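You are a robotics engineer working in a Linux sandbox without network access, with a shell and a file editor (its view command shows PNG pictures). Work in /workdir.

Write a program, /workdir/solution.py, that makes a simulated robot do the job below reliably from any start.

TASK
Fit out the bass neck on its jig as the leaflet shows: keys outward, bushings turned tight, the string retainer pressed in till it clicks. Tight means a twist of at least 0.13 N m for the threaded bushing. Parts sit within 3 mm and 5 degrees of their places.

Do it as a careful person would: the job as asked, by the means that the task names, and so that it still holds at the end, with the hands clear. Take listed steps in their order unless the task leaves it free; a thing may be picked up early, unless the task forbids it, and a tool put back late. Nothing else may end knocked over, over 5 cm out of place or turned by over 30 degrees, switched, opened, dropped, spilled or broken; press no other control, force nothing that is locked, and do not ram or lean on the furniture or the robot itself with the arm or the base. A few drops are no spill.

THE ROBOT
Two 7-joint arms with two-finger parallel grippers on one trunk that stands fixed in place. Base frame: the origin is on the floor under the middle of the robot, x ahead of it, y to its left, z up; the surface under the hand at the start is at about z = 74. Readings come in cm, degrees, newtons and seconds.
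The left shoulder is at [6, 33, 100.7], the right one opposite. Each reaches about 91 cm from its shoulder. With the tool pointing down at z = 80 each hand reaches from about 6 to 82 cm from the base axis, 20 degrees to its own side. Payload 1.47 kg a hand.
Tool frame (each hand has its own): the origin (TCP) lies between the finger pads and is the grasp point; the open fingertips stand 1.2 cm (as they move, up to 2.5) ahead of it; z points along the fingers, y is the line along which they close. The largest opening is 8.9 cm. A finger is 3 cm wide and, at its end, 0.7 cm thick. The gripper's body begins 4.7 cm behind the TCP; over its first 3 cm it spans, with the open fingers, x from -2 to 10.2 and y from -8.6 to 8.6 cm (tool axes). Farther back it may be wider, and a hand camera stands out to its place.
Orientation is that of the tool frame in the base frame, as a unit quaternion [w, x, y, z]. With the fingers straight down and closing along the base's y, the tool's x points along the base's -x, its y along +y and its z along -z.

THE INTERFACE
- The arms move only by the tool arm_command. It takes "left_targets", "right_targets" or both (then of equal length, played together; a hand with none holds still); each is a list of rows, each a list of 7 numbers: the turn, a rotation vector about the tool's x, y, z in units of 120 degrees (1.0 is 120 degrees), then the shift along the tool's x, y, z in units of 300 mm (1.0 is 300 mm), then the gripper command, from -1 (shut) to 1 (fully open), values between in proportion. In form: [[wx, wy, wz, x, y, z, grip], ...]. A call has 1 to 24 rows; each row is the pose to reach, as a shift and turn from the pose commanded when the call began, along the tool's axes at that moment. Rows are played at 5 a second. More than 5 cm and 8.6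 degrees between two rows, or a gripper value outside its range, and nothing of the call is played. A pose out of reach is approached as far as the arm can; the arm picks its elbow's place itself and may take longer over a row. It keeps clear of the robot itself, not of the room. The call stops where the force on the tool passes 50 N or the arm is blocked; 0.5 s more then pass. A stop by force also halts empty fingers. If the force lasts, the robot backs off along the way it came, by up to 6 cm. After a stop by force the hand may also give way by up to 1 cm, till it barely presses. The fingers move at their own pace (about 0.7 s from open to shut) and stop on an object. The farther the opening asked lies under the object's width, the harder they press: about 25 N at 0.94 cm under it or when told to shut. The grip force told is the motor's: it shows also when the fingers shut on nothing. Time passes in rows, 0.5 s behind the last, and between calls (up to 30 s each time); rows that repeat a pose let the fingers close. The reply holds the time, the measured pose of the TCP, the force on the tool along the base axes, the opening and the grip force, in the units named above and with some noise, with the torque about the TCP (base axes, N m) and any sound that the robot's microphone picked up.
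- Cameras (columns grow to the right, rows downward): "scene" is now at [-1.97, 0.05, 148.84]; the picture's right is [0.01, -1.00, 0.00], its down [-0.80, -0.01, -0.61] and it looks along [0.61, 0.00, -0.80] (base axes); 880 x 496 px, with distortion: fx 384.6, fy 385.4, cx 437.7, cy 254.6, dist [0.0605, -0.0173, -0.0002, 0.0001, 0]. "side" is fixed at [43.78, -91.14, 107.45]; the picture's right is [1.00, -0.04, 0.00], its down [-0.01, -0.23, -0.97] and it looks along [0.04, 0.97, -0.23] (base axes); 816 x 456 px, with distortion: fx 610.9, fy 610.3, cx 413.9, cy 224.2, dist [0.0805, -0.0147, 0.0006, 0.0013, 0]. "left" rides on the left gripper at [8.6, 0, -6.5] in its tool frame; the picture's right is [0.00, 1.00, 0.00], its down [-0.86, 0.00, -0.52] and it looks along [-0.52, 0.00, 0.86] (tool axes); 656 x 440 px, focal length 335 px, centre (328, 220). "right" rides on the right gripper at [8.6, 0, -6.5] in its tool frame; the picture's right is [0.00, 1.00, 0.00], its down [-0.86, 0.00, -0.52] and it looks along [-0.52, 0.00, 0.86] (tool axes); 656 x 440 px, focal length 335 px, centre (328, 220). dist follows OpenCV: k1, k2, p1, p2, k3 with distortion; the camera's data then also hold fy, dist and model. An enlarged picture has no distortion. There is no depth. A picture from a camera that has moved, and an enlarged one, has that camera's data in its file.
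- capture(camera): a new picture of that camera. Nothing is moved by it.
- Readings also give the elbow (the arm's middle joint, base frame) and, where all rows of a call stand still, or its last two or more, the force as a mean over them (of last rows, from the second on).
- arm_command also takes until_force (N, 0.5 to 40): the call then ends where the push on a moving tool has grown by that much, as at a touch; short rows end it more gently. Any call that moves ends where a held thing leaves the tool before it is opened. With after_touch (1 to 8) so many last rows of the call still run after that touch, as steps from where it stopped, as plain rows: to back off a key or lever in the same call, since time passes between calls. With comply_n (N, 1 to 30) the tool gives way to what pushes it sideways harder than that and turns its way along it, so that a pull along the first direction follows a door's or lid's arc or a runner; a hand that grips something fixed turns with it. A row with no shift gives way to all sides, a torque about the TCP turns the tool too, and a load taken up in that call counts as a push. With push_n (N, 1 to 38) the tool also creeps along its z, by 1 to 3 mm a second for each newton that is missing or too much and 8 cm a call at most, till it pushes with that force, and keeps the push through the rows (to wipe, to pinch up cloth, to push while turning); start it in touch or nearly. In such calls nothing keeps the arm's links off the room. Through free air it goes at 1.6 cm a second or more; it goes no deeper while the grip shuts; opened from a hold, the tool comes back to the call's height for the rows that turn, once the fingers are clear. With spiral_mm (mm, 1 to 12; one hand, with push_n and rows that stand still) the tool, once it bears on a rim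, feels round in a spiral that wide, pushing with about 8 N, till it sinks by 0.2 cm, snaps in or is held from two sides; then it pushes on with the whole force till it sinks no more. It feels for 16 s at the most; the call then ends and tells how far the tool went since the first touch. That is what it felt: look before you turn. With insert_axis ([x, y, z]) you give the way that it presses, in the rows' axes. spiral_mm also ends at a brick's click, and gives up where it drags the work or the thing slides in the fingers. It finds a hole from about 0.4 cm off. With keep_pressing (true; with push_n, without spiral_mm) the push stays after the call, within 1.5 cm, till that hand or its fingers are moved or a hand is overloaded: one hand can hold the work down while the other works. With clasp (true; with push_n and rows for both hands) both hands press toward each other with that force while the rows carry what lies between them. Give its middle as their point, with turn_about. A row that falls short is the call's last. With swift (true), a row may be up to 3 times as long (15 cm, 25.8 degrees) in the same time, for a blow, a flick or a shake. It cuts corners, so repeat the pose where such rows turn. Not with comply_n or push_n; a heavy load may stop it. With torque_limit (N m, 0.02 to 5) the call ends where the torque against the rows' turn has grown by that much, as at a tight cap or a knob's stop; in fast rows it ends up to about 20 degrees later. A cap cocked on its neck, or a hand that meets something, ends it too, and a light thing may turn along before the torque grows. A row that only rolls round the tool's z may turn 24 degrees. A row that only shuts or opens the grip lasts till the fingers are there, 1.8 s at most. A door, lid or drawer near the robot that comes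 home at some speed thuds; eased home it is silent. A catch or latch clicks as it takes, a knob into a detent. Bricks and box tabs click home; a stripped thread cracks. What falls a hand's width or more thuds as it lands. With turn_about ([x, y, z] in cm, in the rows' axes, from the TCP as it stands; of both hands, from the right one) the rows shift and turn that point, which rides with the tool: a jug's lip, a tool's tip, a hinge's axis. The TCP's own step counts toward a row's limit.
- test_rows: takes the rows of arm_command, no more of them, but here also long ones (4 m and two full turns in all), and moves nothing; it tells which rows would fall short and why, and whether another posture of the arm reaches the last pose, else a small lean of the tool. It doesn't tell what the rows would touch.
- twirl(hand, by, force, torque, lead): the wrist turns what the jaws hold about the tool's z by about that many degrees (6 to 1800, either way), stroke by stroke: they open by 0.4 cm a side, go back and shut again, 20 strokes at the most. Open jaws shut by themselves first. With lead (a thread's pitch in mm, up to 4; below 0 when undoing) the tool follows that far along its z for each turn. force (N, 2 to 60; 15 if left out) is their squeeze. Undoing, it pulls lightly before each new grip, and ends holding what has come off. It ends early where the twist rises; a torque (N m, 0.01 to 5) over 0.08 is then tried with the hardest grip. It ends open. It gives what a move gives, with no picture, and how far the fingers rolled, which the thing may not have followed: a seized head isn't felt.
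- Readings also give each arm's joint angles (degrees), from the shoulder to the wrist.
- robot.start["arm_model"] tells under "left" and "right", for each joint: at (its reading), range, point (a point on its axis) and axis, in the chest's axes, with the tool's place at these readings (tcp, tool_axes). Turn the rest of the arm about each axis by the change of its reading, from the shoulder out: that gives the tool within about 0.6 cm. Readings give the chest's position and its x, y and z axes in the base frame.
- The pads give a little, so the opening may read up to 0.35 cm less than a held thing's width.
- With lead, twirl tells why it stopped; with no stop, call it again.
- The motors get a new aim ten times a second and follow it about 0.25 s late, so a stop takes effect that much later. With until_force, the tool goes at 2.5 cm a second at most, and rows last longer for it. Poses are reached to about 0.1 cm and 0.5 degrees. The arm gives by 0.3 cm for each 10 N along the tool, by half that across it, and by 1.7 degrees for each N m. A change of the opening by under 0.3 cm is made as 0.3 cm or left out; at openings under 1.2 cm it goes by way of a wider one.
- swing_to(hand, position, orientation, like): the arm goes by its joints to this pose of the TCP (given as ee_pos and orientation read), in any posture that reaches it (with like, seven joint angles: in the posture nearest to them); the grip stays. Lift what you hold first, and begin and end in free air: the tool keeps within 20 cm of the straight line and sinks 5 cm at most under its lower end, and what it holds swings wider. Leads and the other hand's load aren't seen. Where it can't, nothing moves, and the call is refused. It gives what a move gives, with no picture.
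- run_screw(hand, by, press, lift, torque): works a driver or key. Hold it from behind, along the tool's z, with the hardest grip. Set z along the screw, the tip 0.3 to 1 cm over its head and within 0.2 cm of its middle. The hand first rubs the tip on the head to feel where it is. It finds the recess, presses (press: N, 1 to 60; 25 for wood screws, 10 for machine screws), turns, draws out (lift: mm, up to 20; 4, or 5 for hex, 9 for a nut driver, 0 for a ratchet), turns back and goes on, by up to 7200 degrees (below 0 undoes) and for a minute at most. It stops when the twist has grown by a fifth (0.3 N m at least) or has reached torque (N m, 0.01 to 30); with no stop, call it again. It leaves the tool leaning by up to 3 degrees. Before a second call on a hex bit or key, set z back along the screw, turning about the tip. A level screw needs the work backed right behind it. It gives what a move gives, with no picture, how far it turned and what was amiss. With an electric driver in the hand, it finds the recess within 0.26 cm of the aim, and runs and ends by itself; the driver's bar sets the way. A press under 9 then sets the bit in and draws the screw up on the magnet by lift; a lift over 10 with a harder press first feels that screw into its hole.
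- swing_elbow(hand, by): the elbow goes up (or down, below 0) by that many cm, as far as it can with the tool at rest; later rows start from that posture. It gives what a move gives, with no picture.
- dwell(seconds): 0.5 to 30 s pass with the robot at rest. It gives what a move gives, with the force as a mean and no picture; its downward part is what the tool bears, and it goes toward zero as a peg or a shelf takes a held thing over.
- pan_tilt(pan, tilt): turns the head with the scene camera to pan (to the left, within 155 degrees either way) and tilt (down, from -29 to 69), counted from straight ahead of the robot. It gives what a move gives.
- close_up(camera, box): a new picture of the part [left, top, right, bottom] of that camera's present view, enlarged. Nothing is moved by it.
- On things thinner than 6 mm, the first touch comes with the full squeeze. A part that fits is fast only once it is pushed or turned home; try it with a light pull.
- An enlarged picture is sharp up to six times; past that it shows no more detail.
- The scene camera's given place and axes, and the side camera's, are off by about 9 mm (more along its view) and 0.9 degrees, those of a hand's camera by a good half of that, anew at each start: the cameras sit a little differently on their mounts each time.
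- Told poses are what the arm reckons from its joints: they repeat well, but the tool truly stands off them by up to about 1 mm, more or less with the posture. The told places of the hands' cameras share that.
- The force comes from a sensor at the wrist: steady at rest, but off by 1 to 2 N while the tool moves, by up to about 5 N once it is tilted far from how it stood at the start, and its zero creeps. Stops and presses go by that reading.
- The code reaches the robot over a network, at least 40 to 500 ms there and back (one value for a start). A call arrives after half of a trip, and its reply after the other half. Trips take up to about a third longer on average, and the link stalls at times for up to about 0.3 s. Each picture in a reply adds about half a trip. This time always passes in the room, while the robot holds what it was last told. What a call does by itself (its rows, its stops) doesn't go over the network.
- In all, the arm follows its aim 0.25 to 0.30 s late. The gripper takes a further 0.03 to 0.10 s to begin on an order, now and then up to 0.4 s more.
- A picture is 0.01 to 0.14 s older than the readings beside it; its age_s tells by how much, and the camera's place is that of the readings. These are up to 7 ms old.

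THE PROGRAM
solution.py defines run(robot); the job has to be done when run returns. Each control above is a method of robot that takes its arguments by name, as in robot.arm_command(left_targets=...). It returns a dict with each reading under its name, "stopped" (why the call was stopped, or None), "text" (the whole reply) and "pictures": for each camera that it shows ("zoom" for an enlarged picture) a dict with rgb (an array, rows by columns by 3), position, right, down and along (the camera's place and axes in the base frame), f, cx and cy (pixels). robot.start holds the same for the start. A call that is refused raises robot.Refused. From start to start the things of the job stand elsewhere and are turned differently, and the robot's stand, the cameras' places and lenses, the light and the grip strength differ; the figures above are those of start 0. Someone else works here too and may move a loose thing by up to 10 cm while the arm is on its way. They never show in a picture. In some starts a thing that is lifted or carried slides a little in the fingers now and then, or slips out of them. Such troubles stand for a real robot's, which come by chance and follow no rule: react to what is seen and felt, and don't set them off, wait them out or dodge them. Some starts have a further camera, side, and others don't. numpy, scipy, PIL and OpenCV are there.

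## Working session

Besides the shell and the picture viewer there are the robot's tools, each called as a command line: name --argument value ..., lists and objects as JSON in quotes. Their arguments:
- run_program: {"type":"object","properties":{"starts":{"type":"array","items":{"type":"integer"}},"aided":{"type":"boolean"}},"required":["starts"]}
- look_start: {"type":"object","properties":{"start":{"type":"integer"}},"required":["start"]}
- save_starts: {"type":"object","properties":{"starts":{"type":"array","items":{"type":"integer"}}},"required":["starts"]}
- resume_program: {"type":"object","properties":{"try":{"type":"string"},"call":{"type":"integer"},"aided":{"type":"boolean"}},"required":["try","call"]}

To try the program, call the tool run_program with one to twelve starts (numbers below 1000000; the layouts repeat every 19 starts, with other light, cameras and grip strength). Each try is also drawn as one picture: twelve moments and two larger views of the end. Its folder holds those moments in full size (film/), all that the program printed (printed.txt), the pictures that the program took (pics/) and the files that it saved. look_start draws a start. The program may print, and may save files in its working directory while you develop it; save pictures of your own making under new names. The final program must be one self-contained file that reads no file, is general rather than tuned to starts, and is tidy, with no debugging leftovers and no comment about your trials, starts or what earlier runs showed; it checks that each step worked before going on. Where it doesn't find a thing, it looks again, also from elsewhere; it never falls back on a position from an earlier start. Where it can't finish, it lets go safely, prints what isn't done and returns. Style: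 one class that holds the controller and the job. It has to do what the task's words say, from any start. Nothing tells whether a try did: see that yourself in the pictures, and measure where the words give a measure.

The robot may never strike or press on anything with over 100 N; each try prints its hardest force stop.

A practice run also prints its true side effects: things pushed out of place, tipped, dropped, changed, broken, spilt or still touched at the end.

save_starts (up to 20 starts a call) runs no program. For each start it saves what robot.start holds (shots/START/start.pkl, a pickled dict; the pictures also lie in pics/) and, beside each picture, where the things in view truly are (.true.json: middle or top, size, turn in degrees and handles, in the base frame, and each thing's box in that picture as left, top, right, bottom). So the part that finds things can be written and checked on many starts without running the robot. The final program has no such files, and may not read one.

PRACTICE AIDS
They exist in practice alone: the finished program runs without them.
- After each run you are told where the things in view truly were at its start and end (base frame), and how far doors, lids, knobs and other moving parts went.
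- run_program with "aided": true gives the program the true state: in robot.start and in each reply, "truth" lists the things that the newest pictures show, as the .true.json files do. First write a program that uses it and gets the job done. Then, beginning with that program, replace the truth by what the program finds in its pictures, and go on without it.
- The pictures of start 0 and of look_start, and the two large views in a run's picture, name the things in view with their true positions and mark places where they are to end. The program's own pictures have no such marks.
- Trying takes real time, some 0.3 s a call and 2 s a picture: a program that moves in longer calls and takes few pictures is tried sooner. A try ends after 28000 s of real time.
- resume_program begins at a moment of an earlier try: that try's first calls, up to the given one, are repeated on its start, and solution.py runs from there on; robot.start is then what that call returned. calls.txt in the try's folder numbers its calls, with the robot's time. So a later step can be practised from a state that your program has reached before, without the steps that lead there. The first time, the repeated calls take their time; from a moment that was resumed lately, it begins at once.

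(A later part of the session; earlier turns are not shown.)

```bash
cd /workdir; ./lg 13
```

```text
== fit_retainer () call 133
 fit take retainer [136, 139] sup 0.40 [ 50.14 -32.15 74.8 ] yaw 173.8 d [ 0 0. 0 -0.01 0 0. ]
 fit take retainer [139] sup 0.00 [ 50.14 -32.15 74.8 ] yaw 173.8 d [ 0 0 0 0 0 0.]
retainer: the retainer has moved
#140 233s grip<let_go l n=2 [ 31.95 44.98 102.04] yaw 120.0 tilt 0.1 w 2.87 F [-0.1, 0.4, -0.2] 
#141 234s grip<let_go r n=2 [ 52.43 -32.46 80.8 ] yaw 173.5 tilt 0.1 w 2.64 F [-0.4, -0.4, -0.1] 
== survey () call 142
 things [('board', [43.3, -22.6], 90), ('bushing', [48.7, -16.6], 30), ('bushing', [47.4, -6.8], 20), ('bushing', [38.5, -2.5], 20), ('bushing', [37.9, -20.1], 0), ('nut', [46.6, 12.8], 80), ('retaine
== fit_retainer () call 154
 fit take retainer [156, 159] sup 0.71 [ 58.85 -32.32 74.4 ] yaw -146.3 d [-0.04 0.03 0 0 0 -0.7 ]
 fit take retainer [159] sup 0.88 [ 58.85 -32.32 74.4 ] yaw -146.7 d [0 0 0. 0 0 0.47]
#160 272s move<take r n=2 {'uf': 5} [ 58.87 -32.37 77.68] yaw -176.8 tilt 0.4 w 1.45 F [-0.5, 0.0, 0.0] 
#161 273s grip<take r n=2 [ 58.87 -32.36 77.69] yaw -176.8 tilt 0.4 w 0.41 F [-0.3, -0.3, 0.0] 
#162 274s move<take r n=3 [ 58.88 -32.36 78.85] yaw -176.8 tilt 0.4 w 0.41 F [-0.6, 0.0, -0.6] 
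#164 279s swing<hand_over<fit_retainer swing r n=0 [46.23 -3.31 96.03] yaw 90.0 tilt 90.1 w 0.41 F [-1.6, -1.1, -2.6] 
#165 280s grip<hand_over l n=2 [ 32. 44.94 101.99] yaw 120.0 tilt 0.1 w 3.39 F [-0.2, 0.3, -0.2] 
#166 283s swing<hand_over<fit_retainer swing l n=0 [49.17 9.31 96.03] yaw -90.2 tilt 90.0 w 3.39 F [-2.0, -0.5, 1.8] 
#168 285s move<hand_over l n=3 [46.28 4.87 96.13] yaw -89.5 tilt 90.0 w 3.39 F [-2.0, -0.4, 2.1] 
 fit hand_over retainer [167, 169] sup 0.92 [46.3 -0.05 95.99] yaw 90.6 d [ 0.08 -0.03 -0.06 -0.62 -1.4 0.02]
#170 287s move<hand_over l n=2 {'uf': 4} [46.32 2.29 96.04] yaw -89.5 tilt 90.0 w 3.39 F [-2.1, -0.4, 2.0] 
#171 288s grip<hand_over l n=2 [46.3 2.3 96.04] yaw -89.8 tilt 90.0 w 1.59 F [-2.7, -0.3, 2.1] 
#172 290s grip<release r n=2 [46.25 -3.33 96.02] yaw 89.8 tilt 90.0 w 2.41 F [-1.7, -1.2, -2.7] 
#173 291s move<hand_over r n=3 [46.3 -9.33 96.01] yaw 89.8 tilt 90.0 w 2.41 F [-1.9, -1.0, -2.6] 
 fit sight_held retainer [175] sup 0.98 [46.33 -0.07 95.96] yaw 90.9 d [ 0.01 0 0 0. 0 0.01]
 fit sight_held retainer [175] sup 0.98 [46.34 -0.06 95.94] yaw 90.6 d [ 0.03 0 -0.01 0.59 -0.51 0.24]
#176 297s swing<fit_retainer swing l n=0 [56.3 11.08 88.02] yaw 180.0 tilt 1.5 w 1.57 F [-0.6, 0.8, 0.2] 
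#177 298s move<fit_retainer l n=3 [56.24 10.99 82.75] yaw 180.0 tilt 1.4 w 1.57 F [0.1, 0.8, -0.3] 
 fit sight_held retainer [178] sup 0.87 [56.41 11.04 80.39] yaw -29.7 d [ 0.14 0.01 0 0 0 -0.1 ]
 fit sight_held retainer [178] sup 0.95 [56.28 11.04 80.25] yaw -27.6 d [ 0.01 0 0.14 0.32 -0.26 -2.23]
 fit fit_retainer neck [178] sup 0.89 [56.27 16. 76.6 ] yaw -89.6 d [ 0 -0.02 0 0. 0 0.31]
#179 300s move<lower l n=2 [56.25 11.01 82.42] yaw 178.0 tilt 1.3 w 1.57 F [0.0, 0.3, -0.1] 
#180 302s move<lower l n=8 {'uf': 4} [56.31 11.02 81.38] yaw 178.0 tilt 0.9 w 1.57 F [-0.6, 0.4, 0.5] r7 TOUCH
height 0.17056985278284742
 fit sight_held retainer [181] sup 0.84 [56.36 11.05 78.88] yaw -29.7 d [ 0 0 0 0. 0 0.1]
 fit sight_held retainer [181] sup 0.88 [56.05 11.07 78.53] yaw -28.1 d [ -0.3 -0.01 0.35 0.04 -11.46 -0.84]
#182 303s move<lower l n=2 [56.23 11.03 82.42] yaw 178.0 tilt 0.9 w 1.57 F [-0.3, 0.6, 0.0] 
#183 306s move<lower l n=8 {'uf': 10} [56.27 11.01 81.39] yaw 178.0 tilt 0.9 w 1.57 F [-0.2, 1.0, 0.7] r8 TOUCH
height 0.18056485692260082
 fit sight_held retainer [184] sup 0.84 [56.32 11.04 78.89] yaw -29.7 d [ 0 0.01 0 0. 0 0.04]
 fit sight_held retainer [184] sup 0.87 [56.04 11.06 78.57] yaw -29.1 d [ -0.28 0 0.33 0.16 -10.26 -0.13]
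#185 307s grip<release l n=2 [56.27 11.01 81.38] yaw 178.0 tilt 0.9 w 2.15 F [-0.2, 0.8, 0.0] 
#187 308s move<press l n=2 [56.3 11.05 84.07] yaw 178.0 tilt 0.9 w 2.15 F [-0.1, 0.7, -0.2] 
#188 310s grip<press l n=2 [56.3 11.04 84.07] yaw 178.0 tilt 0.9 w 0.00 F [0.0, 0.6, -0.1] 
#189 311s move<press l n=3 [56.38 11.08 82.71] yaw 180.0 tilt 0.3 w 0.00 F [-0.2, 0.3, 0.1] 
#190 316s move<press l n=24 {'uf': 32} [56.4 11.06 81.56] yaw 180.0 tilt 0.1 w 0.00 F [-12.4, 6.7, 27.8] 
 {'heard': 'snap'}
#191 318s move<press l n=1 {'uf': 32} [56.48 11.09 81.59] yaw 179.9 tilt 0.2 w 0.00 F [-2.5, 1.5, 3.5] r1 the force on the tool passed its limit at 57 N (the readings are from after the stop)
 {'stops so far': '1, the hardest at 57 N'}
#192 319s move<press l n=2 [56.36 11.04 84.48] yaw -180.0 tilt 0.2 w 0.00 F [0.2, 0.4, -0.3] 
 {'stops so far': '1, the hardest at 57 N'}
retainer height 0.13500000000000112
== fit_nut () call 193
 {'stops so far': '1, the hardest at 57 N'}
 {'stops so far': '1, the hardest at 57 N'}
 {'stops so far': '1, the hardest at 57 N'}
 {'stops so far': '1, the hardest at 57 N'}
 fit take nut [196, 199] sup 0.93 [46.63 12.86 74. ] yaw 78.7 d [ 0 -0.01 0 0. 0 0.01]
 fit take nut [199] sup 1.00 [46.67 12.85 74. ] yaw 78.7 d [ 0 -0.04 0 0. 0 0.05]
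#200 329s move<take l n=3 {'uf': 5} [45.22 13.15 77.25] yaw 169.0 tilt 0.1 w 1.80 F [0.0, 0.3, 0.0] 
 {'stops so far': '1, the hardest at 57 N'}
#201 330s grip<take l n=2 [45.22 13.15 77.24] yaw 169.0 tilt 0.0 w 0.61 F [0.1, 0.3, 0.2] 
 {'stops so far': '1, the hardest at 57 N'}
#202 332s move<take l n=6 [45.21 11.72 78.4 ] yaw 169.0 tilt 0.0 w 0.61 F [0.1, 0.7, -0.1] 
 {'stops so far': '1, the hardest at 57 N'}
 fit sight_held nut [203] sup 0.96 [46.67 11.44 75.17] yaw 79.0 d [-0.01 -0.01 0 0 0 0.17]
 fit sight_held nut [203] sup 0.94 [46.69 11.43 75.22] yaw 79.0 d [ 0.01 -0.01 -0.05 -0.15 -0.41 0.15]
#204 334s move<carry l n=8 [42.24 2.97 78.49] yaw 135.5 tilt 0.1 w 0.61 F [-0.1, 0.4, -0.2] 
 {'stops so far': '1, the hardest at 57 N'}
#205 336s move<lower l n=2 [42.28 3.06 77.79] yaw 135.0 tilt 0.1 w 0.61 F [0.0, 0.3, 0.0] 
 {'stops so far': '1, the hardest at 57 N'}
#206 337s move<lower l n=5 {'uf': 4} [42.35 2.98 77.23] yaw 135.0 tilt 0.1 w 0.61 F [-0.1, 0.7, 0.2] r4 TOUCH
 {'stops so far': '1, the hardest at 57 N'}
#207 338s grip<release l n=2 [42.25 2.99 77.24] yaw 135.0 tilt 0.1 w 1.59 F [-0.4, 0.5, 0.1] 
 {'stops so far': '1, the hardest at 57 N'}
 {'stops so far': '1, the hardest at 57 N'}
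 {'stops so far': '1, the hardest at 57 N'}
 {'stops so far': '1, the hardest at 57 N'}
 {'stops so far': '1, the hardest at 57 N'}
 fit take nut [210, 213] sup 0.98 [43.37 1.93 74. ] yaw 45.2 d [ 0.01 0 0. 0 0 0.12]
 fit take nut [213] sup 0.96 [43.38 1.95 74. ] yaw 45.1 d [ 0.01 0.01 0 0 0 -0.08]
#214 350s move<take l n=2 {'uf': 5} [43.35 1.93 77.21] yaw 135.3 tilt 0.1 w 1.88 F [-0.2, 0.5, -0.2] 
 {'stops so far': '1, the hardest at 57 N'}
#215 351s grip<take l n=2 [43.34 1.93 77.2 ] yaw 135.3 tilt 0.1 w 0.61 F [-0.2, 0.7, 0.1] 
 {'stops so far': '1, the hardest at 57 N'}
#216 352s move<take l n=3 [43.39 1.92 78.4 ] yaw 135.3 tilt 0.1 w 0.61 F [-0.2, 0.5, -0.5] 
 {'stops so far': '1, the hardest at 57 N'}
#217 355s move<carry l n=10 [56.26 8.83 82.85] yaw -179.8 tilt 0.2 w 0.61 F [-0.3, 0.5, 0.0] 
 {'stops so far': '1, the hardest at 57 N'}
 fit sight_held nut [218] sup 0.96 [56.23 8.81 79.62] yaw 90.9 d [-0.03 0.01 0 0 0 -0.6 ]
 fit sight_held nut [218] sup 0.93 [56.31 8.81 79.71] yaw 90.6 d [ 0.04 0.01 -0.09 -0.16 -0.14 -0.28]
 fit insert neck [218] sup 0.84 [56.34 16. 76.6 ] yaw -89.7 d [0. 0.06 0 0. 0 0.21]
#219 356s move<lower l n=2 [56.43 8.81 82.21] yaw 179.7 tilt 0.2 w 0.61 F [0.0, 0.6, -0.1] 
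 {'stops so far': '1, the hardest at 57 N'}
#220 358s move<lower l n=7 {'uf': 4} [56.46 8.76 81.3 ] yaw 179.7 tilt 0.2 w 0.61 F [0.1, 0.4, 0.4] r6 TOUCH
 {'stops so far': '1, the hardest at 57 N'}
#221 360s grip<release l n=2 [56.46 8.75 81.3 ] yaw 179.7 tilt 0.2 w 1.59 F [-0.1, 0.1, 0.0] 
 {'stops so far': '1, the hardest at 57 N'}
#222 361s move<press l n=2 [56.45 8.8 84.2 ] yaw 179.7 tilt 0.2 w 1.59 F [0.1, 0.1, -0.4] 
 {'stops so far': '1, the hardest at 57 N'}
#223 362s grip<press l n=2 [56.43 8.81 84.25] yaw 179.7 tilt 0.2 w 0.00 F [0.0, 0.2, -0.3] 
 {'stops so far': '1, the hardest at 57 N'}
#224 363s move<press l n=3 [56.35 8.8 82.9 ] yaw -180.0 tilt 0.2 w 0.00 F [0.0, 0.3, -0.3] 
 {'stops so far': '1, the hardest at 57 N'}
#225 367s move<press l n=17 {'uf': 10} [56.49 8.75 81.72] yaw -180.0 tilt 0.2 w 0.00 F [-0.5, 0.7, 0.6] r17 TOUCH
 {'stops so far': '1, the hardest at 57 N'}
#226 368s move<press l n=2 [56.52 8.73 84.74] yaw -180.0 tilt 0.3 w 0.00 F [0.1, 0.4, -0.3] 
 {'stops so far': '1, the hardest at 57 N'}
nut height 0.007999999999994883
```

```bash
cd /workdir && cat build.sh && wc -l src/*.py && cat src/a_geometry.py src/b_shapes.py
```

```text
#!/bin/sh
# build.sh [dev files]: solution.py = src/*.py + the dev files given
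cd /workdir; cat src/*.py "$@" > solution.py; cat src/*.py > lib.py; python3 -c "import solution"
   83 src/a_geometry.py
  169 src/b_shapes.py
  246 src/c_vision.py
   75 src/c_zgrasps.py
  187 src/d_motion.py
   78 src/e_finding.py
  227 src/f_handling.py
  145 src/g_job.py
 1210 total
"""Fit out a bass neck on its jig: machine heads, neck, bushings, nut and string retainer.

Lengths are in cm, angles in degrees, and poses are 4 x 4 matrices. Every part has a small edge
model. The hand cameras are calibrated on the jig, parts are found by matching their models to
the pictures, and each part is measured again in the fingers before it is put in.
"""
from types import SimpleNamespace

import cv2
import numpy as np
from numpy.linalg import inv, norm
from scipy import fft
from scipy.optimize import least_squares
from scipy.spatial import ConvexHull, KDTree
from scipy.spatial.transform import Rotation

TABLE = 74.0
HANDS = ("left", "right")
SIDE = {"left": 1, "right": -1}
OTHER = {"left": "right", "right": "left"}
FREE_AIR = 14.0  # the TCP's height over the table at which the fingers clear all the work


# ---------------------------------------------------------------------------------- poses

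def pose(x=0.0, y=0.0, z=0.0, yaw=0.0, pitch=0.0, roll=0.0):
    result = np.eye(4)
    result[:3, :3] = Rotation.from_euler("ZYX", [yaw, pitch, roll], degrees=True).as_matrix()
    result[:3, 3] = x, y, z
    return result


def step(vector):
    """The pose given by a shift and a rotation vector."""
    result = np.eye(4)
    result[:3, :3] = cv2.Rodrigues(np.radians(np.asarray(vector[3:], float)))[0]
    result[:3, 3] = vector[:3]
    return result


def between(a, b):
    """The shift and rotation vector that lead from pose a to pose b, in the axes of a."""
    change = inv(a) @ b
    return np.r_[change[:3, 3], Rotation.from_matrix(change[:3, :3]).as_rotvec(degrees=True)]


def apply(frame, points):
    return np.asarray(points, float) @ frame[:3, :3].T + frame[:3, 3]


def moved(frame, x=0.0, y=0.0, z=0.0):
    """The pose shifted along the base axes."""
    result = frame.copy()
    result[:3, 3] += x, y, z
    return result


def at_height(frame, z):
    return moved(frame, z=z - frame[2, 3])


def downward(x, y, z, yaw):
    """A tool pose with the fingers down; at yaw 0 the camera is on the robot's side."""
    return pose(x, y, z, yaw, pitch=180)


def yaw_of(frame):
    return np.degrees(np.arctan2(-frame[0, 1], frame[1, 1]))


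def wrap(angle, period=360):
    return (angle + period / 2) % period - period / 2


def angle(a, b):
    return np.degrees(np.arccos(np.clip(np.dot(a, b) / norm(a) / norm(b), -1, 1)))


def apart(a, b):
    """The level distance of two poses."""
    return norm(a[:2, 3] - b[:2, 3])


# --------------------------------------------------------------------------------- shapes

def circle(radius, x=0.0, y=0.0, count=24):
    turn = np.arange(count) * 2 * np.pi / count
    return np.c_[x + radius * np.sin(turn), y + radius * np.cos(turn)]


def hexagon(across_flats):
    return circle(across_flats / np.sqrt(3), count=6)


def rectangle(length, width, x=0.0, y=0.0):
    return np.array([[-1, -1], [1, -1], [1, 1], [-1, 1]]) * [length / 2, width / 2] + [x, y]


def level(outline, *heights):
    """The corners of an outline at each of the heights."""
    return np.vstack([np.c_[outline, np.full(len(outline), z)] for z in heights])


def make_shape(solids, loops=(), lines=(), spacing=0.25, creases=True):
    """Sample the edges of convex solids, and of loops and lines drawn on their top faces."""
    edges = []
    for corners in solids:
        hull = ConvexHull(corners)
        for face, neighbours in enumerate(hull.neighbors):
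            for corner, other in enumerate(neighbours):
                normals = hull.equations[[face, other], :3]
                if face < other and angle(*normals) > 2:
                    edges.append((*corners[np.delete(hull.simplices[face], corner)], *normals))
    up = np.array([0.0, 0.0, 1.0])
    for loop in loops:
        edges += [(a, b, up, up) for a, b in zip(loop, np.roll(loop, -1, axis=0))]
    for line in lines:
        edges += [(a, b, up, up) for a, b in zip(line[:-1], line[1:])]
    samples = []
    for a, b, first, second in edges:
        a, b = np.array(a, float), np.array(b, float)
        count = int(np.ceil(norm(b - a) / spacing))
        crisp = creases and not 1 < angle(first, second) < 35
        samples += [(*(a + (b - a) * (i + 0.5) / count), *(b - a) / norm(b - a), *first, *second,
                     crisp, norm(b - a) / count) for i in range(count)]
    samples = np.array(samples)
    planes = [np.unique(ConvexHull(corners).equations.round(4), axis=0) for corners in solids]
    return SimpleNamespace(points=samples[:, 0:3], tangents=samples[:, 3:6], planes=planes,
                           normals=samples[:, 6:12].reshape(-1, 2, 3), crisp=samples[:, 12] > 0,
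                           lengths=samples[:, 13], solids=solids, corners=np.vstack(solids))


# The jig and the neck have their origin amid the four pockets or holes, with x toward the heel.
POSTS = [(-2.5, -2.5), (-2.5, 2.5), (2.5, -2.5), (2.5, 2.5)]
PLATE_TOP, POCKET_FLOOR = 1.7, 1.2
BODY_TOP, POST_TOP, BARREL = 1.4, 4.88, 0.79
HEADSTOCK_TOP, SLOT_FLOOR, FRETBOARD_TOP = 1.41, 1.48, 2.12
NECK_SEAT = POCKET_FLOOR + BODY_TOP
RETAINER_HOLE, NUT_SLOT, NECK_BALANCE, CRADLE = 4.91, 7.22, 18.0, 39.0


def jig_shape():
    solids = [level(rectangle(11.97, 9.18), 0, PLATE_TOP), level(rectangle(37.2, 7.54, 24.4), 0, 1.2),
              level(rectangle(3.96, 6.3, CRADLE), 1.2, NECK_SEAT),
              *(level(rectangle(3.96, 0.7, CRADLE, y), 1.2, 3.45) for y in (-3.43, 3.43))]
    pockets = [level(rectangle(3.08, 2.48, x, y), PLATE_TOP) for x, y in POSTS]
    screws = [level(circle(0.33, x, y, 12), 1.3) for x in (7.9, 42.02) for y in (-2.78, 2.78)]
    return make_shape(solids, pockets + screws, spacing=0.4)


def neck_shape():
    frets = 7.58 + 53.32 * (1 - 2 ** (-np.arange(19) / 12))
    fretboard = np.array([(7.56, -2.19), (43, -2.74), (43, 2.74), (7.56, 2.19)])
    half = np.array([(-6.4, 2.4), (-6.35, 2.8), (-6.05, 3.22), (-4.6, 4.06), (-3.7, 4.31), (3.6, 4.08),
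                     (4.4, 3.86), (5, 3.38), (6, 2.3)])
    solids = [level(np.r_[half, half * [1, -1]], 0, 1.38), level(fretboard, 1.45, FRETBOARD_TOP),
              level(rectangle(0.54, 4.38, 6.62), 1.45, FRETBOARD_TOP)]
    holes = [level(circle(0.74, x, y, 20), HEADSTOCK_TOP) for x, y in POSTS]
    holes.append(level(circle(0.21, RETAINER_HOLE, 0, 10), HEADSTOCK_TOP))
    dots = [level(circle(0.325, frets[n - 1:n + 1].mean(), y, 10), FRETBOARD_TOP)
            for n, y in ((3, 0), (5, 0), (7, 0), (9, 0), (12, -0.9), (12, 0.9), (15, 0), (17, 0))]
    wires = [[(x + side, -1.9, 2.17), (x + side, 1.9, 2.17)] for x in frets[1:] for side in (-0.105, 0.105)]
    return make_shape(solids, holes + dots, wires, spacing=0.5)


def head_shape():
    """A machine head: origin under the post, key along -y."""
    turn = np.arange(28) * 2 * np.pi / 28
    radius = 1.207 - 0.065 * np.cos(2 * turn) - 0.064 * np.cos(3 * turn)
    face, rim = (np.c_[r * np.sin(turn), -4.189 - r * np.cos(turn)] for r in (radius, radius + 0.167))
    body = np.r_[level(rectangle(2.98, 2.39), 0.15), level(rectangle(2.93, 2.35), 1.37)]
    cap = np.r_[level(circle(0.453), 4.758), level(circle(0.358), POST_TOP)]
    shaft = level(circle(0.298, 0, 0.975, 16), -3.3, -1.0)[:, [0, 2, 1]]
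    key = np.r_[level(face, 0.72, 1.226), level(rim, 0.97, 1.032)]
    slot = [[(x, -0.3, POST_TOP), (x, 0.3, POST_TOP)] for x in (-0.06, 0.06)]
    return make_shape([body, level(circle(0.673), 1.0, 1.8), level(circle(0.45), 1.0, 4.76), cap, shaft, key],
                      lines=slot)


def bushing_shape():
    """A bushing: origin under the barrel, two flats facing x."""
    return make_shape([level(circle(0.652), 0, BARREL), level(circle(1.064), BARREL, 0.911),
                       np.r_[level(hexagon(1.716), 0.911, 1.495), level(hexagon(1.58), 1.6)]],
                      [level(hexagon(0.851), 1.6)], spacing=0.2)


def nut_shape():
    marks = [[(-0.25, y + side, 1.2), (0.25, y + side, 1.2)]
             for y in (-1.65, -0.55, 0.55, 1.65) for side in (-0.13, 0.13)]
    return make_shape([level(rectangle(0.6, 4.4), 0, 1.2)], lines=marks, spacing=0.2)


def retainer_shape():
    """The string retainer: origin in the middle of its head, pin along -z."""
    return make_shape([np.r_[level(circle(0.8), -0.35, 0.3), level(circle(0.7), -0.4, 0.4)],
                       level(circle(0.5), -0.7, -0.4),
                       np.r_[level(circle(0.2, count=12), -1.5, -0.7), level(circle(0.12, count=12), -1.6)]],
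                      spacing=0.12, creases=False)


SHAPES = {"jig": jig_shape(), "neck": neck_shape(), "head": head_shape(), "bushing": bushing_shape(),
          "nut": nut_shape(), "retainer": retainer_shape(),
          "board": make_shape([level(rectangle(21, 4), 0, 0.8)], spacing=0.5)}
# For each loose thing: how many there are, the least score of a match, its turns and how it rests.
LOOSE = {"neck": (1, 0.45, range(0, 360, 3), [pose()]),
         "board": (1, 0.7, range(0, 180, 3), [pose()]),
         "head": (4, 0.4, range(0, 360, 5), [pose()]),
         "bushing": (4, 0.4, range(0, 60, 10), [pose()]),
         "nut": (1, 0.36, range(0, 180, 5), [pose()]),
         "retainer": (1, 0.33, range(0, 360, 10),
                      [pose(z=0.8, pitch=90), pose(z=0.4, pitch=180), pose(z=0.88, pitch=62)])}
TINTS = {"bushing": np.array([0.7, 0.3, -1.0]), "nut": np.array([0.0, 0.0, 1.0]),
         "retainer": np.array([0.0, -1.3, 0.0])}
SPANS = {"head": 12, "bushing": 5, "nut": 6, "retainer": 5, "neck": 20}  # the height of a close picture
WORK_AREA = np.array([(-29, -20.5, 0), (51, 25, 0)])  # the bench round the jig, in the jig's axes


def points_of(thing):
    return apply(thing.pose, SHAPES[thing.kind].points)


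def head_seat(x, y):
    return pose(x, y, POCKET_FLOOR, 0 if y < 0 else 180)


def seated_heads(jig):
    """Points on the four machine heads as they are to sit in the jig."""
    return np.vstack([apply(jig @ head_seat(x, y), SHAPES["head"].points) for x, y in POSTS])


CAMERA_MOUNT = pose(8.63, 0, -6.48, pitch=-31.15) @ pose(yaw=90)


def tip_ahead(opening):
    """How far the fingertips stand ahead of the TCP."""
    return np.interp(opening, [0, 1.07, 2.2, 3.6, 5.28, 7.08, 8.87], [2.45, 2.5, 2.48, 2.39, 2.2, 1.79, 1.2])


def hand_boxes(opening):
    """The hand as boxes (low corner, high corner) in the tool frame, the fingers first."""
    tip, inner = tip_ahead(opening), opening / 2
    boxes = []
    for thickness, near, far in ((0.75, 0, 1.8), (1.3, 1.8, 3.5), (3.0, 3.5, 5), (4.2, 5, 8)):
        boxes += [[(-1.5, inner, tip - far), (1.5, inner + thickness, tip - near)],
                  [(-1.5, -inner - thickness, tip - far), (1.5, -inner, tip - near)]]
    return np.array(boxes + [[(-2, -5, -12), (10.5, 5, -4.7)]])


def box_planes(low, high):
    return np.c_[np.r_[np.eye(3), -np.eye(3)], np.r_[-np.asarray(high), low]]
```

```bash
cd /workdir && cat src/c_vision.py src/c_zgrasps.py
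```

```text
# --------------------------------------------------------------------------------- vision

def project(view, points):
    """Pixels of points given in the camera's axes."""
    return view.f * points[..., :2] / np.maximum(points[..., 2:], 0.5) + view.centre


def screened(points, eye, solids, margin):
    """Which points lie in or behind convex solids, grown by the margin, as seen from the eye."""
    hidden = np.zeros(len(points), bool)
    for planes in solids:
        outside = points @ planes[:, :3].T + planes[:, 3] - margin
        rate = (eye - points) @ planes[:, :3].T + 1e-9
        crossing = -outside / rate
        enter = np.where(rate < 0, crossing, 0).max(axis=1)
        hidden |= np.maximum(enter, 0) < np.where(rate > 0, crossing, 1).min(axis=1)
    return hidden


def outline_from(shape, eye):
    """Which edge samples show from the eye, given in the shape's axes."""
    facing = np.einsum("nkj,nj->nk", shape.normals, eye - shape.points) > 0
    shown = (facing[:, 0] != facing[:, 1]) | (facing.all(axis=1) & shape.crisp)
    shown[shown] = ~screened(shape.points[shown], eye, shape.planes, -0.02)
    return shown


def in_sight(view, points, others=()):
    """Which points (base axes) lie in the picture, clear of the fingers and of other things."""
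    pixels = project(view, apply(inv(view.camera), points))
    seen = (pixels > 6).all(axis=1) & (pixels < np.array(view.rgb.shape[1::-1]) - 6).all(axis=1)
    for frame, solids, margin in [(view.tool, view.fingers, 0.12), *others]:
        local = inv(frame)
        seen[seen] = ~screened(apply(local, points[seen]), apply(local, view.camera[:3, 3]), solids, margin)
    return seen


def find_edges(view, pixels, tangents, reach):
    """Search across each edge sample: the edge's offset, normal and strength, in pixels."""
    normals = tangents[:, ::-1] * [-1, 1]
    offsets = np.arange(-reach - 1.0, reach + 2.0)
    grid = (pixels[:, None, None] + normals[:, None, None] * offsets[:, None, None]
            + tangents[:, None, None] * np.array([-2.0, 0.0, 2.0])[:, None])
    grid = grid.astype(np.float32).reshape(len(pixels), -1, 2)
    profile = cv2.remap(view.soft, grid, None, cv2.INTER_LINEAR, borderMode=cv2.BORDER_REPLICATE)
    slope = norm(np.gradient(profile.reshape(len(pixels), -1, 3, 3).mean(axis=2), axis=1), axis=2)
    middle = slope[:, 1:-1]
    peaks = middle * (middle >= slope[:, :-2]) * (middle >= slope[:, 2:])
    merit = np.sqrt(peaks) * np.exp(-(offsets[1:-1] / reach) ** 2)
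    best, index = merit.argmax(axis=1) + 1, np.arange(len(pixels))
    before, peak, after = (slope[index, best + i] for i in (-1, 0, 1))
    fraction = np.clip(0.5 * (before - after) / (before - 2 * peak + after - 1e-9), -1, 1)
    strength = np.clip((peak - 0.08) / 0.25, 0, 1) * (merit.max(axis=1) > 0)
    return offsets[best] + fraction, normals, strength


def align(views, shape, placing, spread, reach, others=()):
    """Fit parameters to the edges in the views.

    placing(parameters, view) gives the shape's pose in the base frame as that view sees it, spread
    is each parameter's expected size and reach the farthest that an edge may be off, in cm.
    Returns the parameters and the share of the model's edges that the pictures bear out.
    """
    spread = np.asarray(spread, float)
    values, support = np.zeros(len(spread)), 0.0
    for distance in [*np.geomspace(reach, 0.06, 6), 0.06]:
        errors, slopes, weights, lengths, scales = [], [], [], [], []
        for view in views:
            frame = placing(values, view)
            shown = outline_from(shape, apply(inv(frame), view.camera[:3, 3]))
            shown[shown] = in_sight(view, apply(frame, shape.points[shown]), others)
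            if shown.sum() < 6:
                continue
            points, to_camera = shape.points[shown], inv(view.camera)
            pixels = project(view, apply(to_camera @ frame, points))
            tangents = project(view, apply(to_camera @ frame, points + 0.01 * shape.tangents[shown])) - pixels
            tangents /= norm(tangents, axis=1, keepdims=True) + 1e-9
            scale = view.f / np.median(apply(to_camera @ frame, points)[:, 2])
            search = int(max(2, round(distance * scale)))
            offsets, normals, strength = find_edges(view, pixels, tangents, search)
            shifted = [project(view, apply(to_camera @ placing(values + change, view), points)) - pixels
                       for change in 1e-2 * np.eye(len(values))]
            errors.append(offsets)
            slopes.append(100 * np.einsum("knj,nj->nk", np.array(shifted), normals))
            lengths.append(shape.lengths[shown])
            weights.append(strength * lengths[-1] / 0.25)
            scales.append(np.full(len(points), max(0.7, search / 4)))
        if not errors:
            return values, 0.0
        errors, slopes, weights, lengths, scales = map(np.concatenate, (errors, slopes, weights, lengths, scales))
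        change = np.zeros(len(values))
        for _ in range(8):
            trust = weights / (scales ** 2 + (errors - slopes @ change) ** 2)
            change = np.linalg.solve(slopes.T @ (slopes * trust[:, None]) + np.diag(spread ** -2),
                                     slopes.T @ (trust * errors) - values / spread ** 2)
        values = values + change
        support = 0.25 * np.sum(weights * (np.abs(errors - slopes @ change) < 2 * scales)) / lengths.sum()
    return values, support


ON_TABLE = (1, 1, 0, 0, 0, 10)


def refine(views, kind, frame, spread=ON_TABLE, reach=0.3, others=(), axes=None):
    """Fit a thing's pose to the views. The spread applies along the axes given, else the base's."""
    free = np.flatnonzero(spread)
    pivot = moved(np.eye(4), *frame[:3, 3]) if axes is None else axes
    rest = inv(pivot) @ frame

    def placing(values, _=None):
        vector = np.zeros(6)
        vector[free] = values
        return pivot @ step(vector) @ rest

    values, support = align(views, SHAPES[kind], placing, np.asarray(spread)[free], reach, others)
    return placing(values), support


def overhead(view, low, size, z, pitch):
    """The view redrawn on a level grid (rows along x, columns along y), and where it is valid."""
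    x, y = np.meshgrid(low[0] + pitch * np.arange(size[0]), low[1] + pitch * np.arange(size[1]), indexing="ij")
    points = np.dstack([x, y, np.full_like(x, z)])
    local = apply(inv(view.camera), points)
    soft = cv2.GaussianBlur(view.soft, (0, 0), 0.3 * pitch * view.f / np.median(local[..., 2]))
    image = cv2.remap(soft, project(view, local).astype(np.float32), None, cv2.INTER_LINEAR,
                      borderMode=cv2.BORDER_REPLICATE)
    coarse = points[::4, ::4]
    valid = in_sight(view, coarse.reshape(-1, 3)).reshape(coarse.shape[:2]).astype(np.float32)
    valid = cv2.resize(cv2.erode(valid, np.ones((3, 3))), size[::-1])
    return image, valid * (local[..., 2] / norm(local, axis=2)) ** 2 / norm(local, axis=2)


def edge_field(views, low, size, z, pitch):
    """Edge directions on a level grid as complex numbers at twice the angle, averaged over views."""
    total, weight = np.zeros(size, np.complex64), np.full(size, 1e-4, np.float32)
    for view in views:
        image, valid = overhead(view, low, size, z, pitch)
        slope = cv2.Sobel(image, -1, 0, 1, scale=1 / 8) + 1j * cv2.Sobel(image, -1, 1, 0, scale=1 / 8)
        field = (slope ** 2).sum(axis=2)
        total += valid * field / (np.abs(field) + 0.04)
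        weight += valid
    field = total / weight
    return cv2.GaussianBlur(field.real, (0, 0), 0.7) + 1j * cv2.GaussianBlur(field.imag, (0, 0), 0.7)


def spot_field(views, low, size, z, pitch, tint):
    """How far small spots stand out from their surroundings in a mix of the log colours, 0 to 1."""
    total, weight = np.zeros(size), np.full(size, 1e-4)
    disc = cv2.getStructuringElement(cv2.MORPH_ELLIPSE, (int(3 / pitch) | 1,) * 2)
    for view in views:
        image, valid = overhead(view, low, size, z, pitch)
        total += valid * np.tanh(4 * cv2.morphologyEx(np.log(image + 1) @ tint, cv2.MORPH_TOPHAT, disc)) ** 2
        weight += valid
    return total / weight


def spot_template(corners, size, pitch):
    """Plus over the solids' footprint and minus in a band round it, with the origin at cell 0."""
    inside = np.zeros(size, np.uint8)
    for solid in corners:
        cells = (solid[:, 1::-1] / pitch + np.array(size[::-1]) // 2) * 16
        cv2.fillConvexPoly(inside, cv2.convexHull(cells.astype(np.int32)), 1, shift=4)
    distance = cv2.distanceTransform(1 - inside, cv2.DIST_L2, 3) * pitch
    band = (distance > 0.15) & (distance < 0.8)
    return fft.ifftshift(inside / inside.sum() - band / band.sum())


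def match(views, kind, resting, low, high, yaws, count, extent=12.0, pitch=0.125):
    """The best poses of a thing that rests in the given way, by correlating outline and tint."""
    shape = SHAPES[kind]
    shown = outline_from(shape, apply(inv(resting), [0.1, 0.1, 500]))
    points, tangents = apply(resting, shape.points), shape.tangents @ resting[:3, :3].T
    shown &= (norm(points[:, :2], axis=1) < extent) & (np.abs(tangents[:, 2]) < 0.5)
    points, tangents, lengths = points[shown], tangents[shown], shape.lengths[shown]
    border = norm(points[:, :2], axis=1).max() + 1.5
    origin = np.asarray(low, float) - border
    size = tuple(fft.next_fast_len(int(n)) for n in (np.asarray(high) + border - origin) / pitch)
    layers = np.round(points[:, 2] / 0.4)
    layers = [layers == n for n in np.unique(layers) if lengths[layers == n].sum() > 0.06 * lengths.sum()]
    spectra = [fft.fft2(edge_field(views, origin, size, points[layer, 2].mean(), pitch)) for layer in layers]
    if kind in TINTS:
        spots = fft.fft2(spot_field(views, origin, size, points[:, 2].mean(), pitch, TINTS[kind]))
    best, best_yaw = np.full(size, -1.0), np.zeros(size)
    for yaw in yaws:
        turn = np.exp(1j * np.radians(yaw))
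        places = (points[:, 0] + 1j * points[:, 1]) * turn / pitch
        values = -((tangents[:, 0] + 1j * tangents[:, 1]) * turn) ** 2 * lengths / lengths.sum()
        total = 0
        for layer, spectrum in zip(layers, spectra):
            template = np.zeros(size, np.complex64)
            cells = places[layer].real.round().astype(int), places[layer].imag.round().astype(int)
            np.add.at(template, cells, values[layer])
            total = total + spectrum * fft.fft2(template).conj()
        if kind in TINTS:
            template = spot_template([apply(pose(yaw=yaw) @ resting, s) for s in shape.solids], size, pitch)
            total = (total + spots * fft.fft2(template).conj()) / 2
        score = fft.ifft2(total).real
        best_yaw[score > best], best = yaw, np.maximum(best, score)
    x, y = np.meshgrid(*(origin[i] + pitch * np.arange(size[i]) for i in range(2)), indexing="ij")
    best[(x < low[0]) | (x > high[0]) | (y < low[1]) | (y > high[1])] = -1
    found = []
    while len(found) < count and best.max() > 0:
        cell = np.unravel_index(best.argmax(), size)
        found.append((pose(x[cell], y[cell], 0, best_yaw[cell]) @ resting, best[cell]))
        best[np.hypot(x - x[cell], y - y[cell]) < 1.5] = -1
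    return found


def candidates(views, kind, low, high, count):
    """Poses and scores of a loose thing in any of the ways that it rests, the best first."""
    _, _, yaws, restings = LOOSE[kind]
    found = [each for resting in restings
             for each in match(views, kind, moved(resting, z=TABLE), low, high, yaws, count)]
    return sorted(found, key=lambda each: -each[1])


def covers(thing, point, margin):
    """Whether a point lies within the margin of a thing's footprint."""
    outline = cv2.convexHull(apply(thing.pose, SHAPES[thing.kind].corners)[:, :2].astype(np.float32))
    return cv2.pointPolygonTest(outline, (float(point[0]), float(point[1])), True) > -margin


def calibrate(views, jig, along):
    """Fit a hand camera's mount and the jig's pose to views of the jig's part at x = along."""
    spread = np.array([0.5, 0.5, 0.5, 0.7, 0.7, 0.7, 2, 2, 3])
    marks = level(rectangle(6, 6, along), PLATE_TOP)

    def jig_at(values):
        return jig @ pose(along + values[6], values[7], 0, values[8]) @ pose(-along)

    def placing(values, view):
        return view.camera @ inv(view.tool @ CAMERA_MOUNT @ step(values[:6])) @ jig_at(values)

    def misfit(values):
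        misses = [project(view, apply(inv(view.camera) @ placing(values, view), marks))
                  - project(view, apply(inv(view.camera) @ frame, marks)) for view, frame in zip(views, rough)]
        return np.r_[np.ravel(misses) / 4, values / spread]

    middle, yaws = apply(jig, [along, 0, 0])[:2], yaw_of(jig) + np.arange(-3, 4)
    rough = [match([view], "jig", pose(-along, 0, TABLE), middle - 2.5, middle + 2.5, yaws, 1, 8)[0][0]
             for view in views]
    first = least_squares(misfit, np.zeros(9), loss="soft_l1").x
    values, support = align(views, SHAPES["jig"], lambda change, view: placing(first + change, view), spread, 0.3)
    return CAMERA_MOUNT @ step((first + values)[:6]), jig_at(first + values), support


# --------------------------------------------------------------------------------- grasps

def grasp_at(frame, tips, yaw, width, spare, cost=0.0, lean=0.0, roll=0.0, aside=0.0, exact=True):
    """A grasp from above whose fingertips reach down to a point of a thing.

    Lean turns the tool about its closing line and roll about its x; aside moves it along its x.
    Only an exact grasp serves for fitting the thing; the others serve for moving it.
    """
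    dip = 1.3 * abs(np.sin(np.radians(lean))) + width / 2 * abs(np.sin(np.radians(roll)))
    tool = (downward(*apply(frame, tips) + [0, 0, dip], yaw_of(frame) + yaw)
            @ pose(pitch=lean, roll=roll) @ pose(aside, 0, -tip_ahead(width)))
    return SimpleNamespace(tool=tool, width=width, opening=width + spare, exact=exact,
                           cost=cost + abs(lean) / 15 + abs(roll) / 3 + abs(aside))


def grasps(kind, frame):
    """The ways to take a thing that lies at the frame."""
    if kind == "head":
        return [grasp_at(frame, (0, 0, 2.4), yaw, 0.9, 1.4, abs(wrap(yaw - 90)) / 90, lean)
                for yaw in range(0, 360, 15) for lean in (0, -20, 20)]
    if kind == "neck":
        return [grasp_at(frame, (NECK_BALANCE + off, 0, 0.25), yaw, 4.8, spare, abs(off) / 2 - spare / 4, lean, roll)
                for off in (0, -2, 2, -4, 4) for yaw in (0, 180) for lean in (0, -15, 15, 30)
                for roll in (0, -6, 6, -12, 12) for spare in (2, 1)]
    if kind == "bushing":
        return [grasp_at(frame, (0, 0, 1.0), yaw, 1.7, spare, -spare / 2, aside=aside, exact=not aside)
                for yaw in range(30, 390, 60) for aside in (0, -0.8, 0.8) for spare in (1.0, 0.5)]
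    if kind == "nut":
        return ([grasp_at(frame, (0, 0, 0.75), yaw, 0.6, spare, -spare / 2, aside=aside, exact=not aside)
                 for yaw in (90, 270) for aside in (0, -1.5, 1.5) for spare in (1.2, 0.7)]
                + [grasp_at(frame, (0, 0, 0.3), yaw, 4.4, 1.0, 1, aside=aside, exact=False)
                   for yaw in (0, 180) for aside in (0, -1, 1)])
    return retainer_grasps(frame)


def retainer_grasps(frame):
    """By the pin, with the head left free for the other hand; or by the head, for moving it."""
    pin = -frame[:3, 2]
    flat = pose(*frame[:2, 3], frame[2, 3], np.degrees(np.arctan2(pin[1], pin[0])))
    if pin[2] > 0.7:
        return [grasp_at(flat, (0, 0, 0.85), yaw, 0.4, 1.0, abs(wrap(yaw - 90)) / 90) for yaw in range(0, 360, 30)]
    by_pin = [grasp_at(flat, (2.35, 0, -0.5), 180, 0.4, spare, -spare / 2) for spare in (1.2, 0.7)]
    by_head = [grasp_at(flat, (0, 0, -0.5), yaw, 1.6, spare, -spare / 2, lean, aside=aside, exact=False)
               for yaw in (0, 180) for aside in (0, -1, 1) for lean in (0, -15, 15) for spare in (1.0, 0.5)]
    return by_head + (by_pin if abs(pin[2]) < 0.2 else [])


def box_corners(boxes):
    return np.array([(box[i, 0], box[j, 1], box[k, 2]) for box in boxes for i, j, k in np.ndindex(2, 2, 2)])


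def clearance(tool, opening, points):
    """The least distance from the hand to the points; zero where the hand meets the table."""
    boxes, local = hand_boxes(opening), apply(inv(tool), points)
    if apply(tool, box_corners(boxes))[:, 2].min() < TABLE + 0.1:
        return 0.0
    return norm(np.maximum(boxes[:, :1] - local, local - boxes[:, 1:]).clip(0), axis=2).min(initial=9)


def way_out(points, obstacles):
    """The least level shift that frees a thing's points from under the obstacles' points."""
    tree = KDTree(obstacles[obstacles[:, 2] > points[:, 2].min() + 1.3, :2])
    shifts = np.vstack([(0, 0), *(circle(radius, count=12) for radius in (0.7, 1.4, 2.1, 2.8))])
    return max(shifts, key=lambda shift: min(tree.query(points[:, :2] + shift)[0].min(), 0.5) - 0.05 * norm(shift))


def headroom(load, obstacles):
    """How far the load's points must be raised to pass over the obstacles' points."""
    low, high = load[:, :2].min(axis=0) - 1, load[:, :2].max(axis=0) + 1
    obstacles = obstacles[((obstacles[:, :2] > low) & (obstacles[:, :2] < high)).all(axis=1)]
    pairs = KDTree(load[:, :2]).sparse_distance_matrix(KDTree(obstacles[:, :2]), 1.0, output_type="ndarray")
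    overlap = obstacles[pairs["j"], 2] - load[pairs["i"], 2]
    return max(0, overlap.max(initial=-9) + 0.8, TABLE + PLATE_TOP + 0.6 - load[:, 2].min())
```

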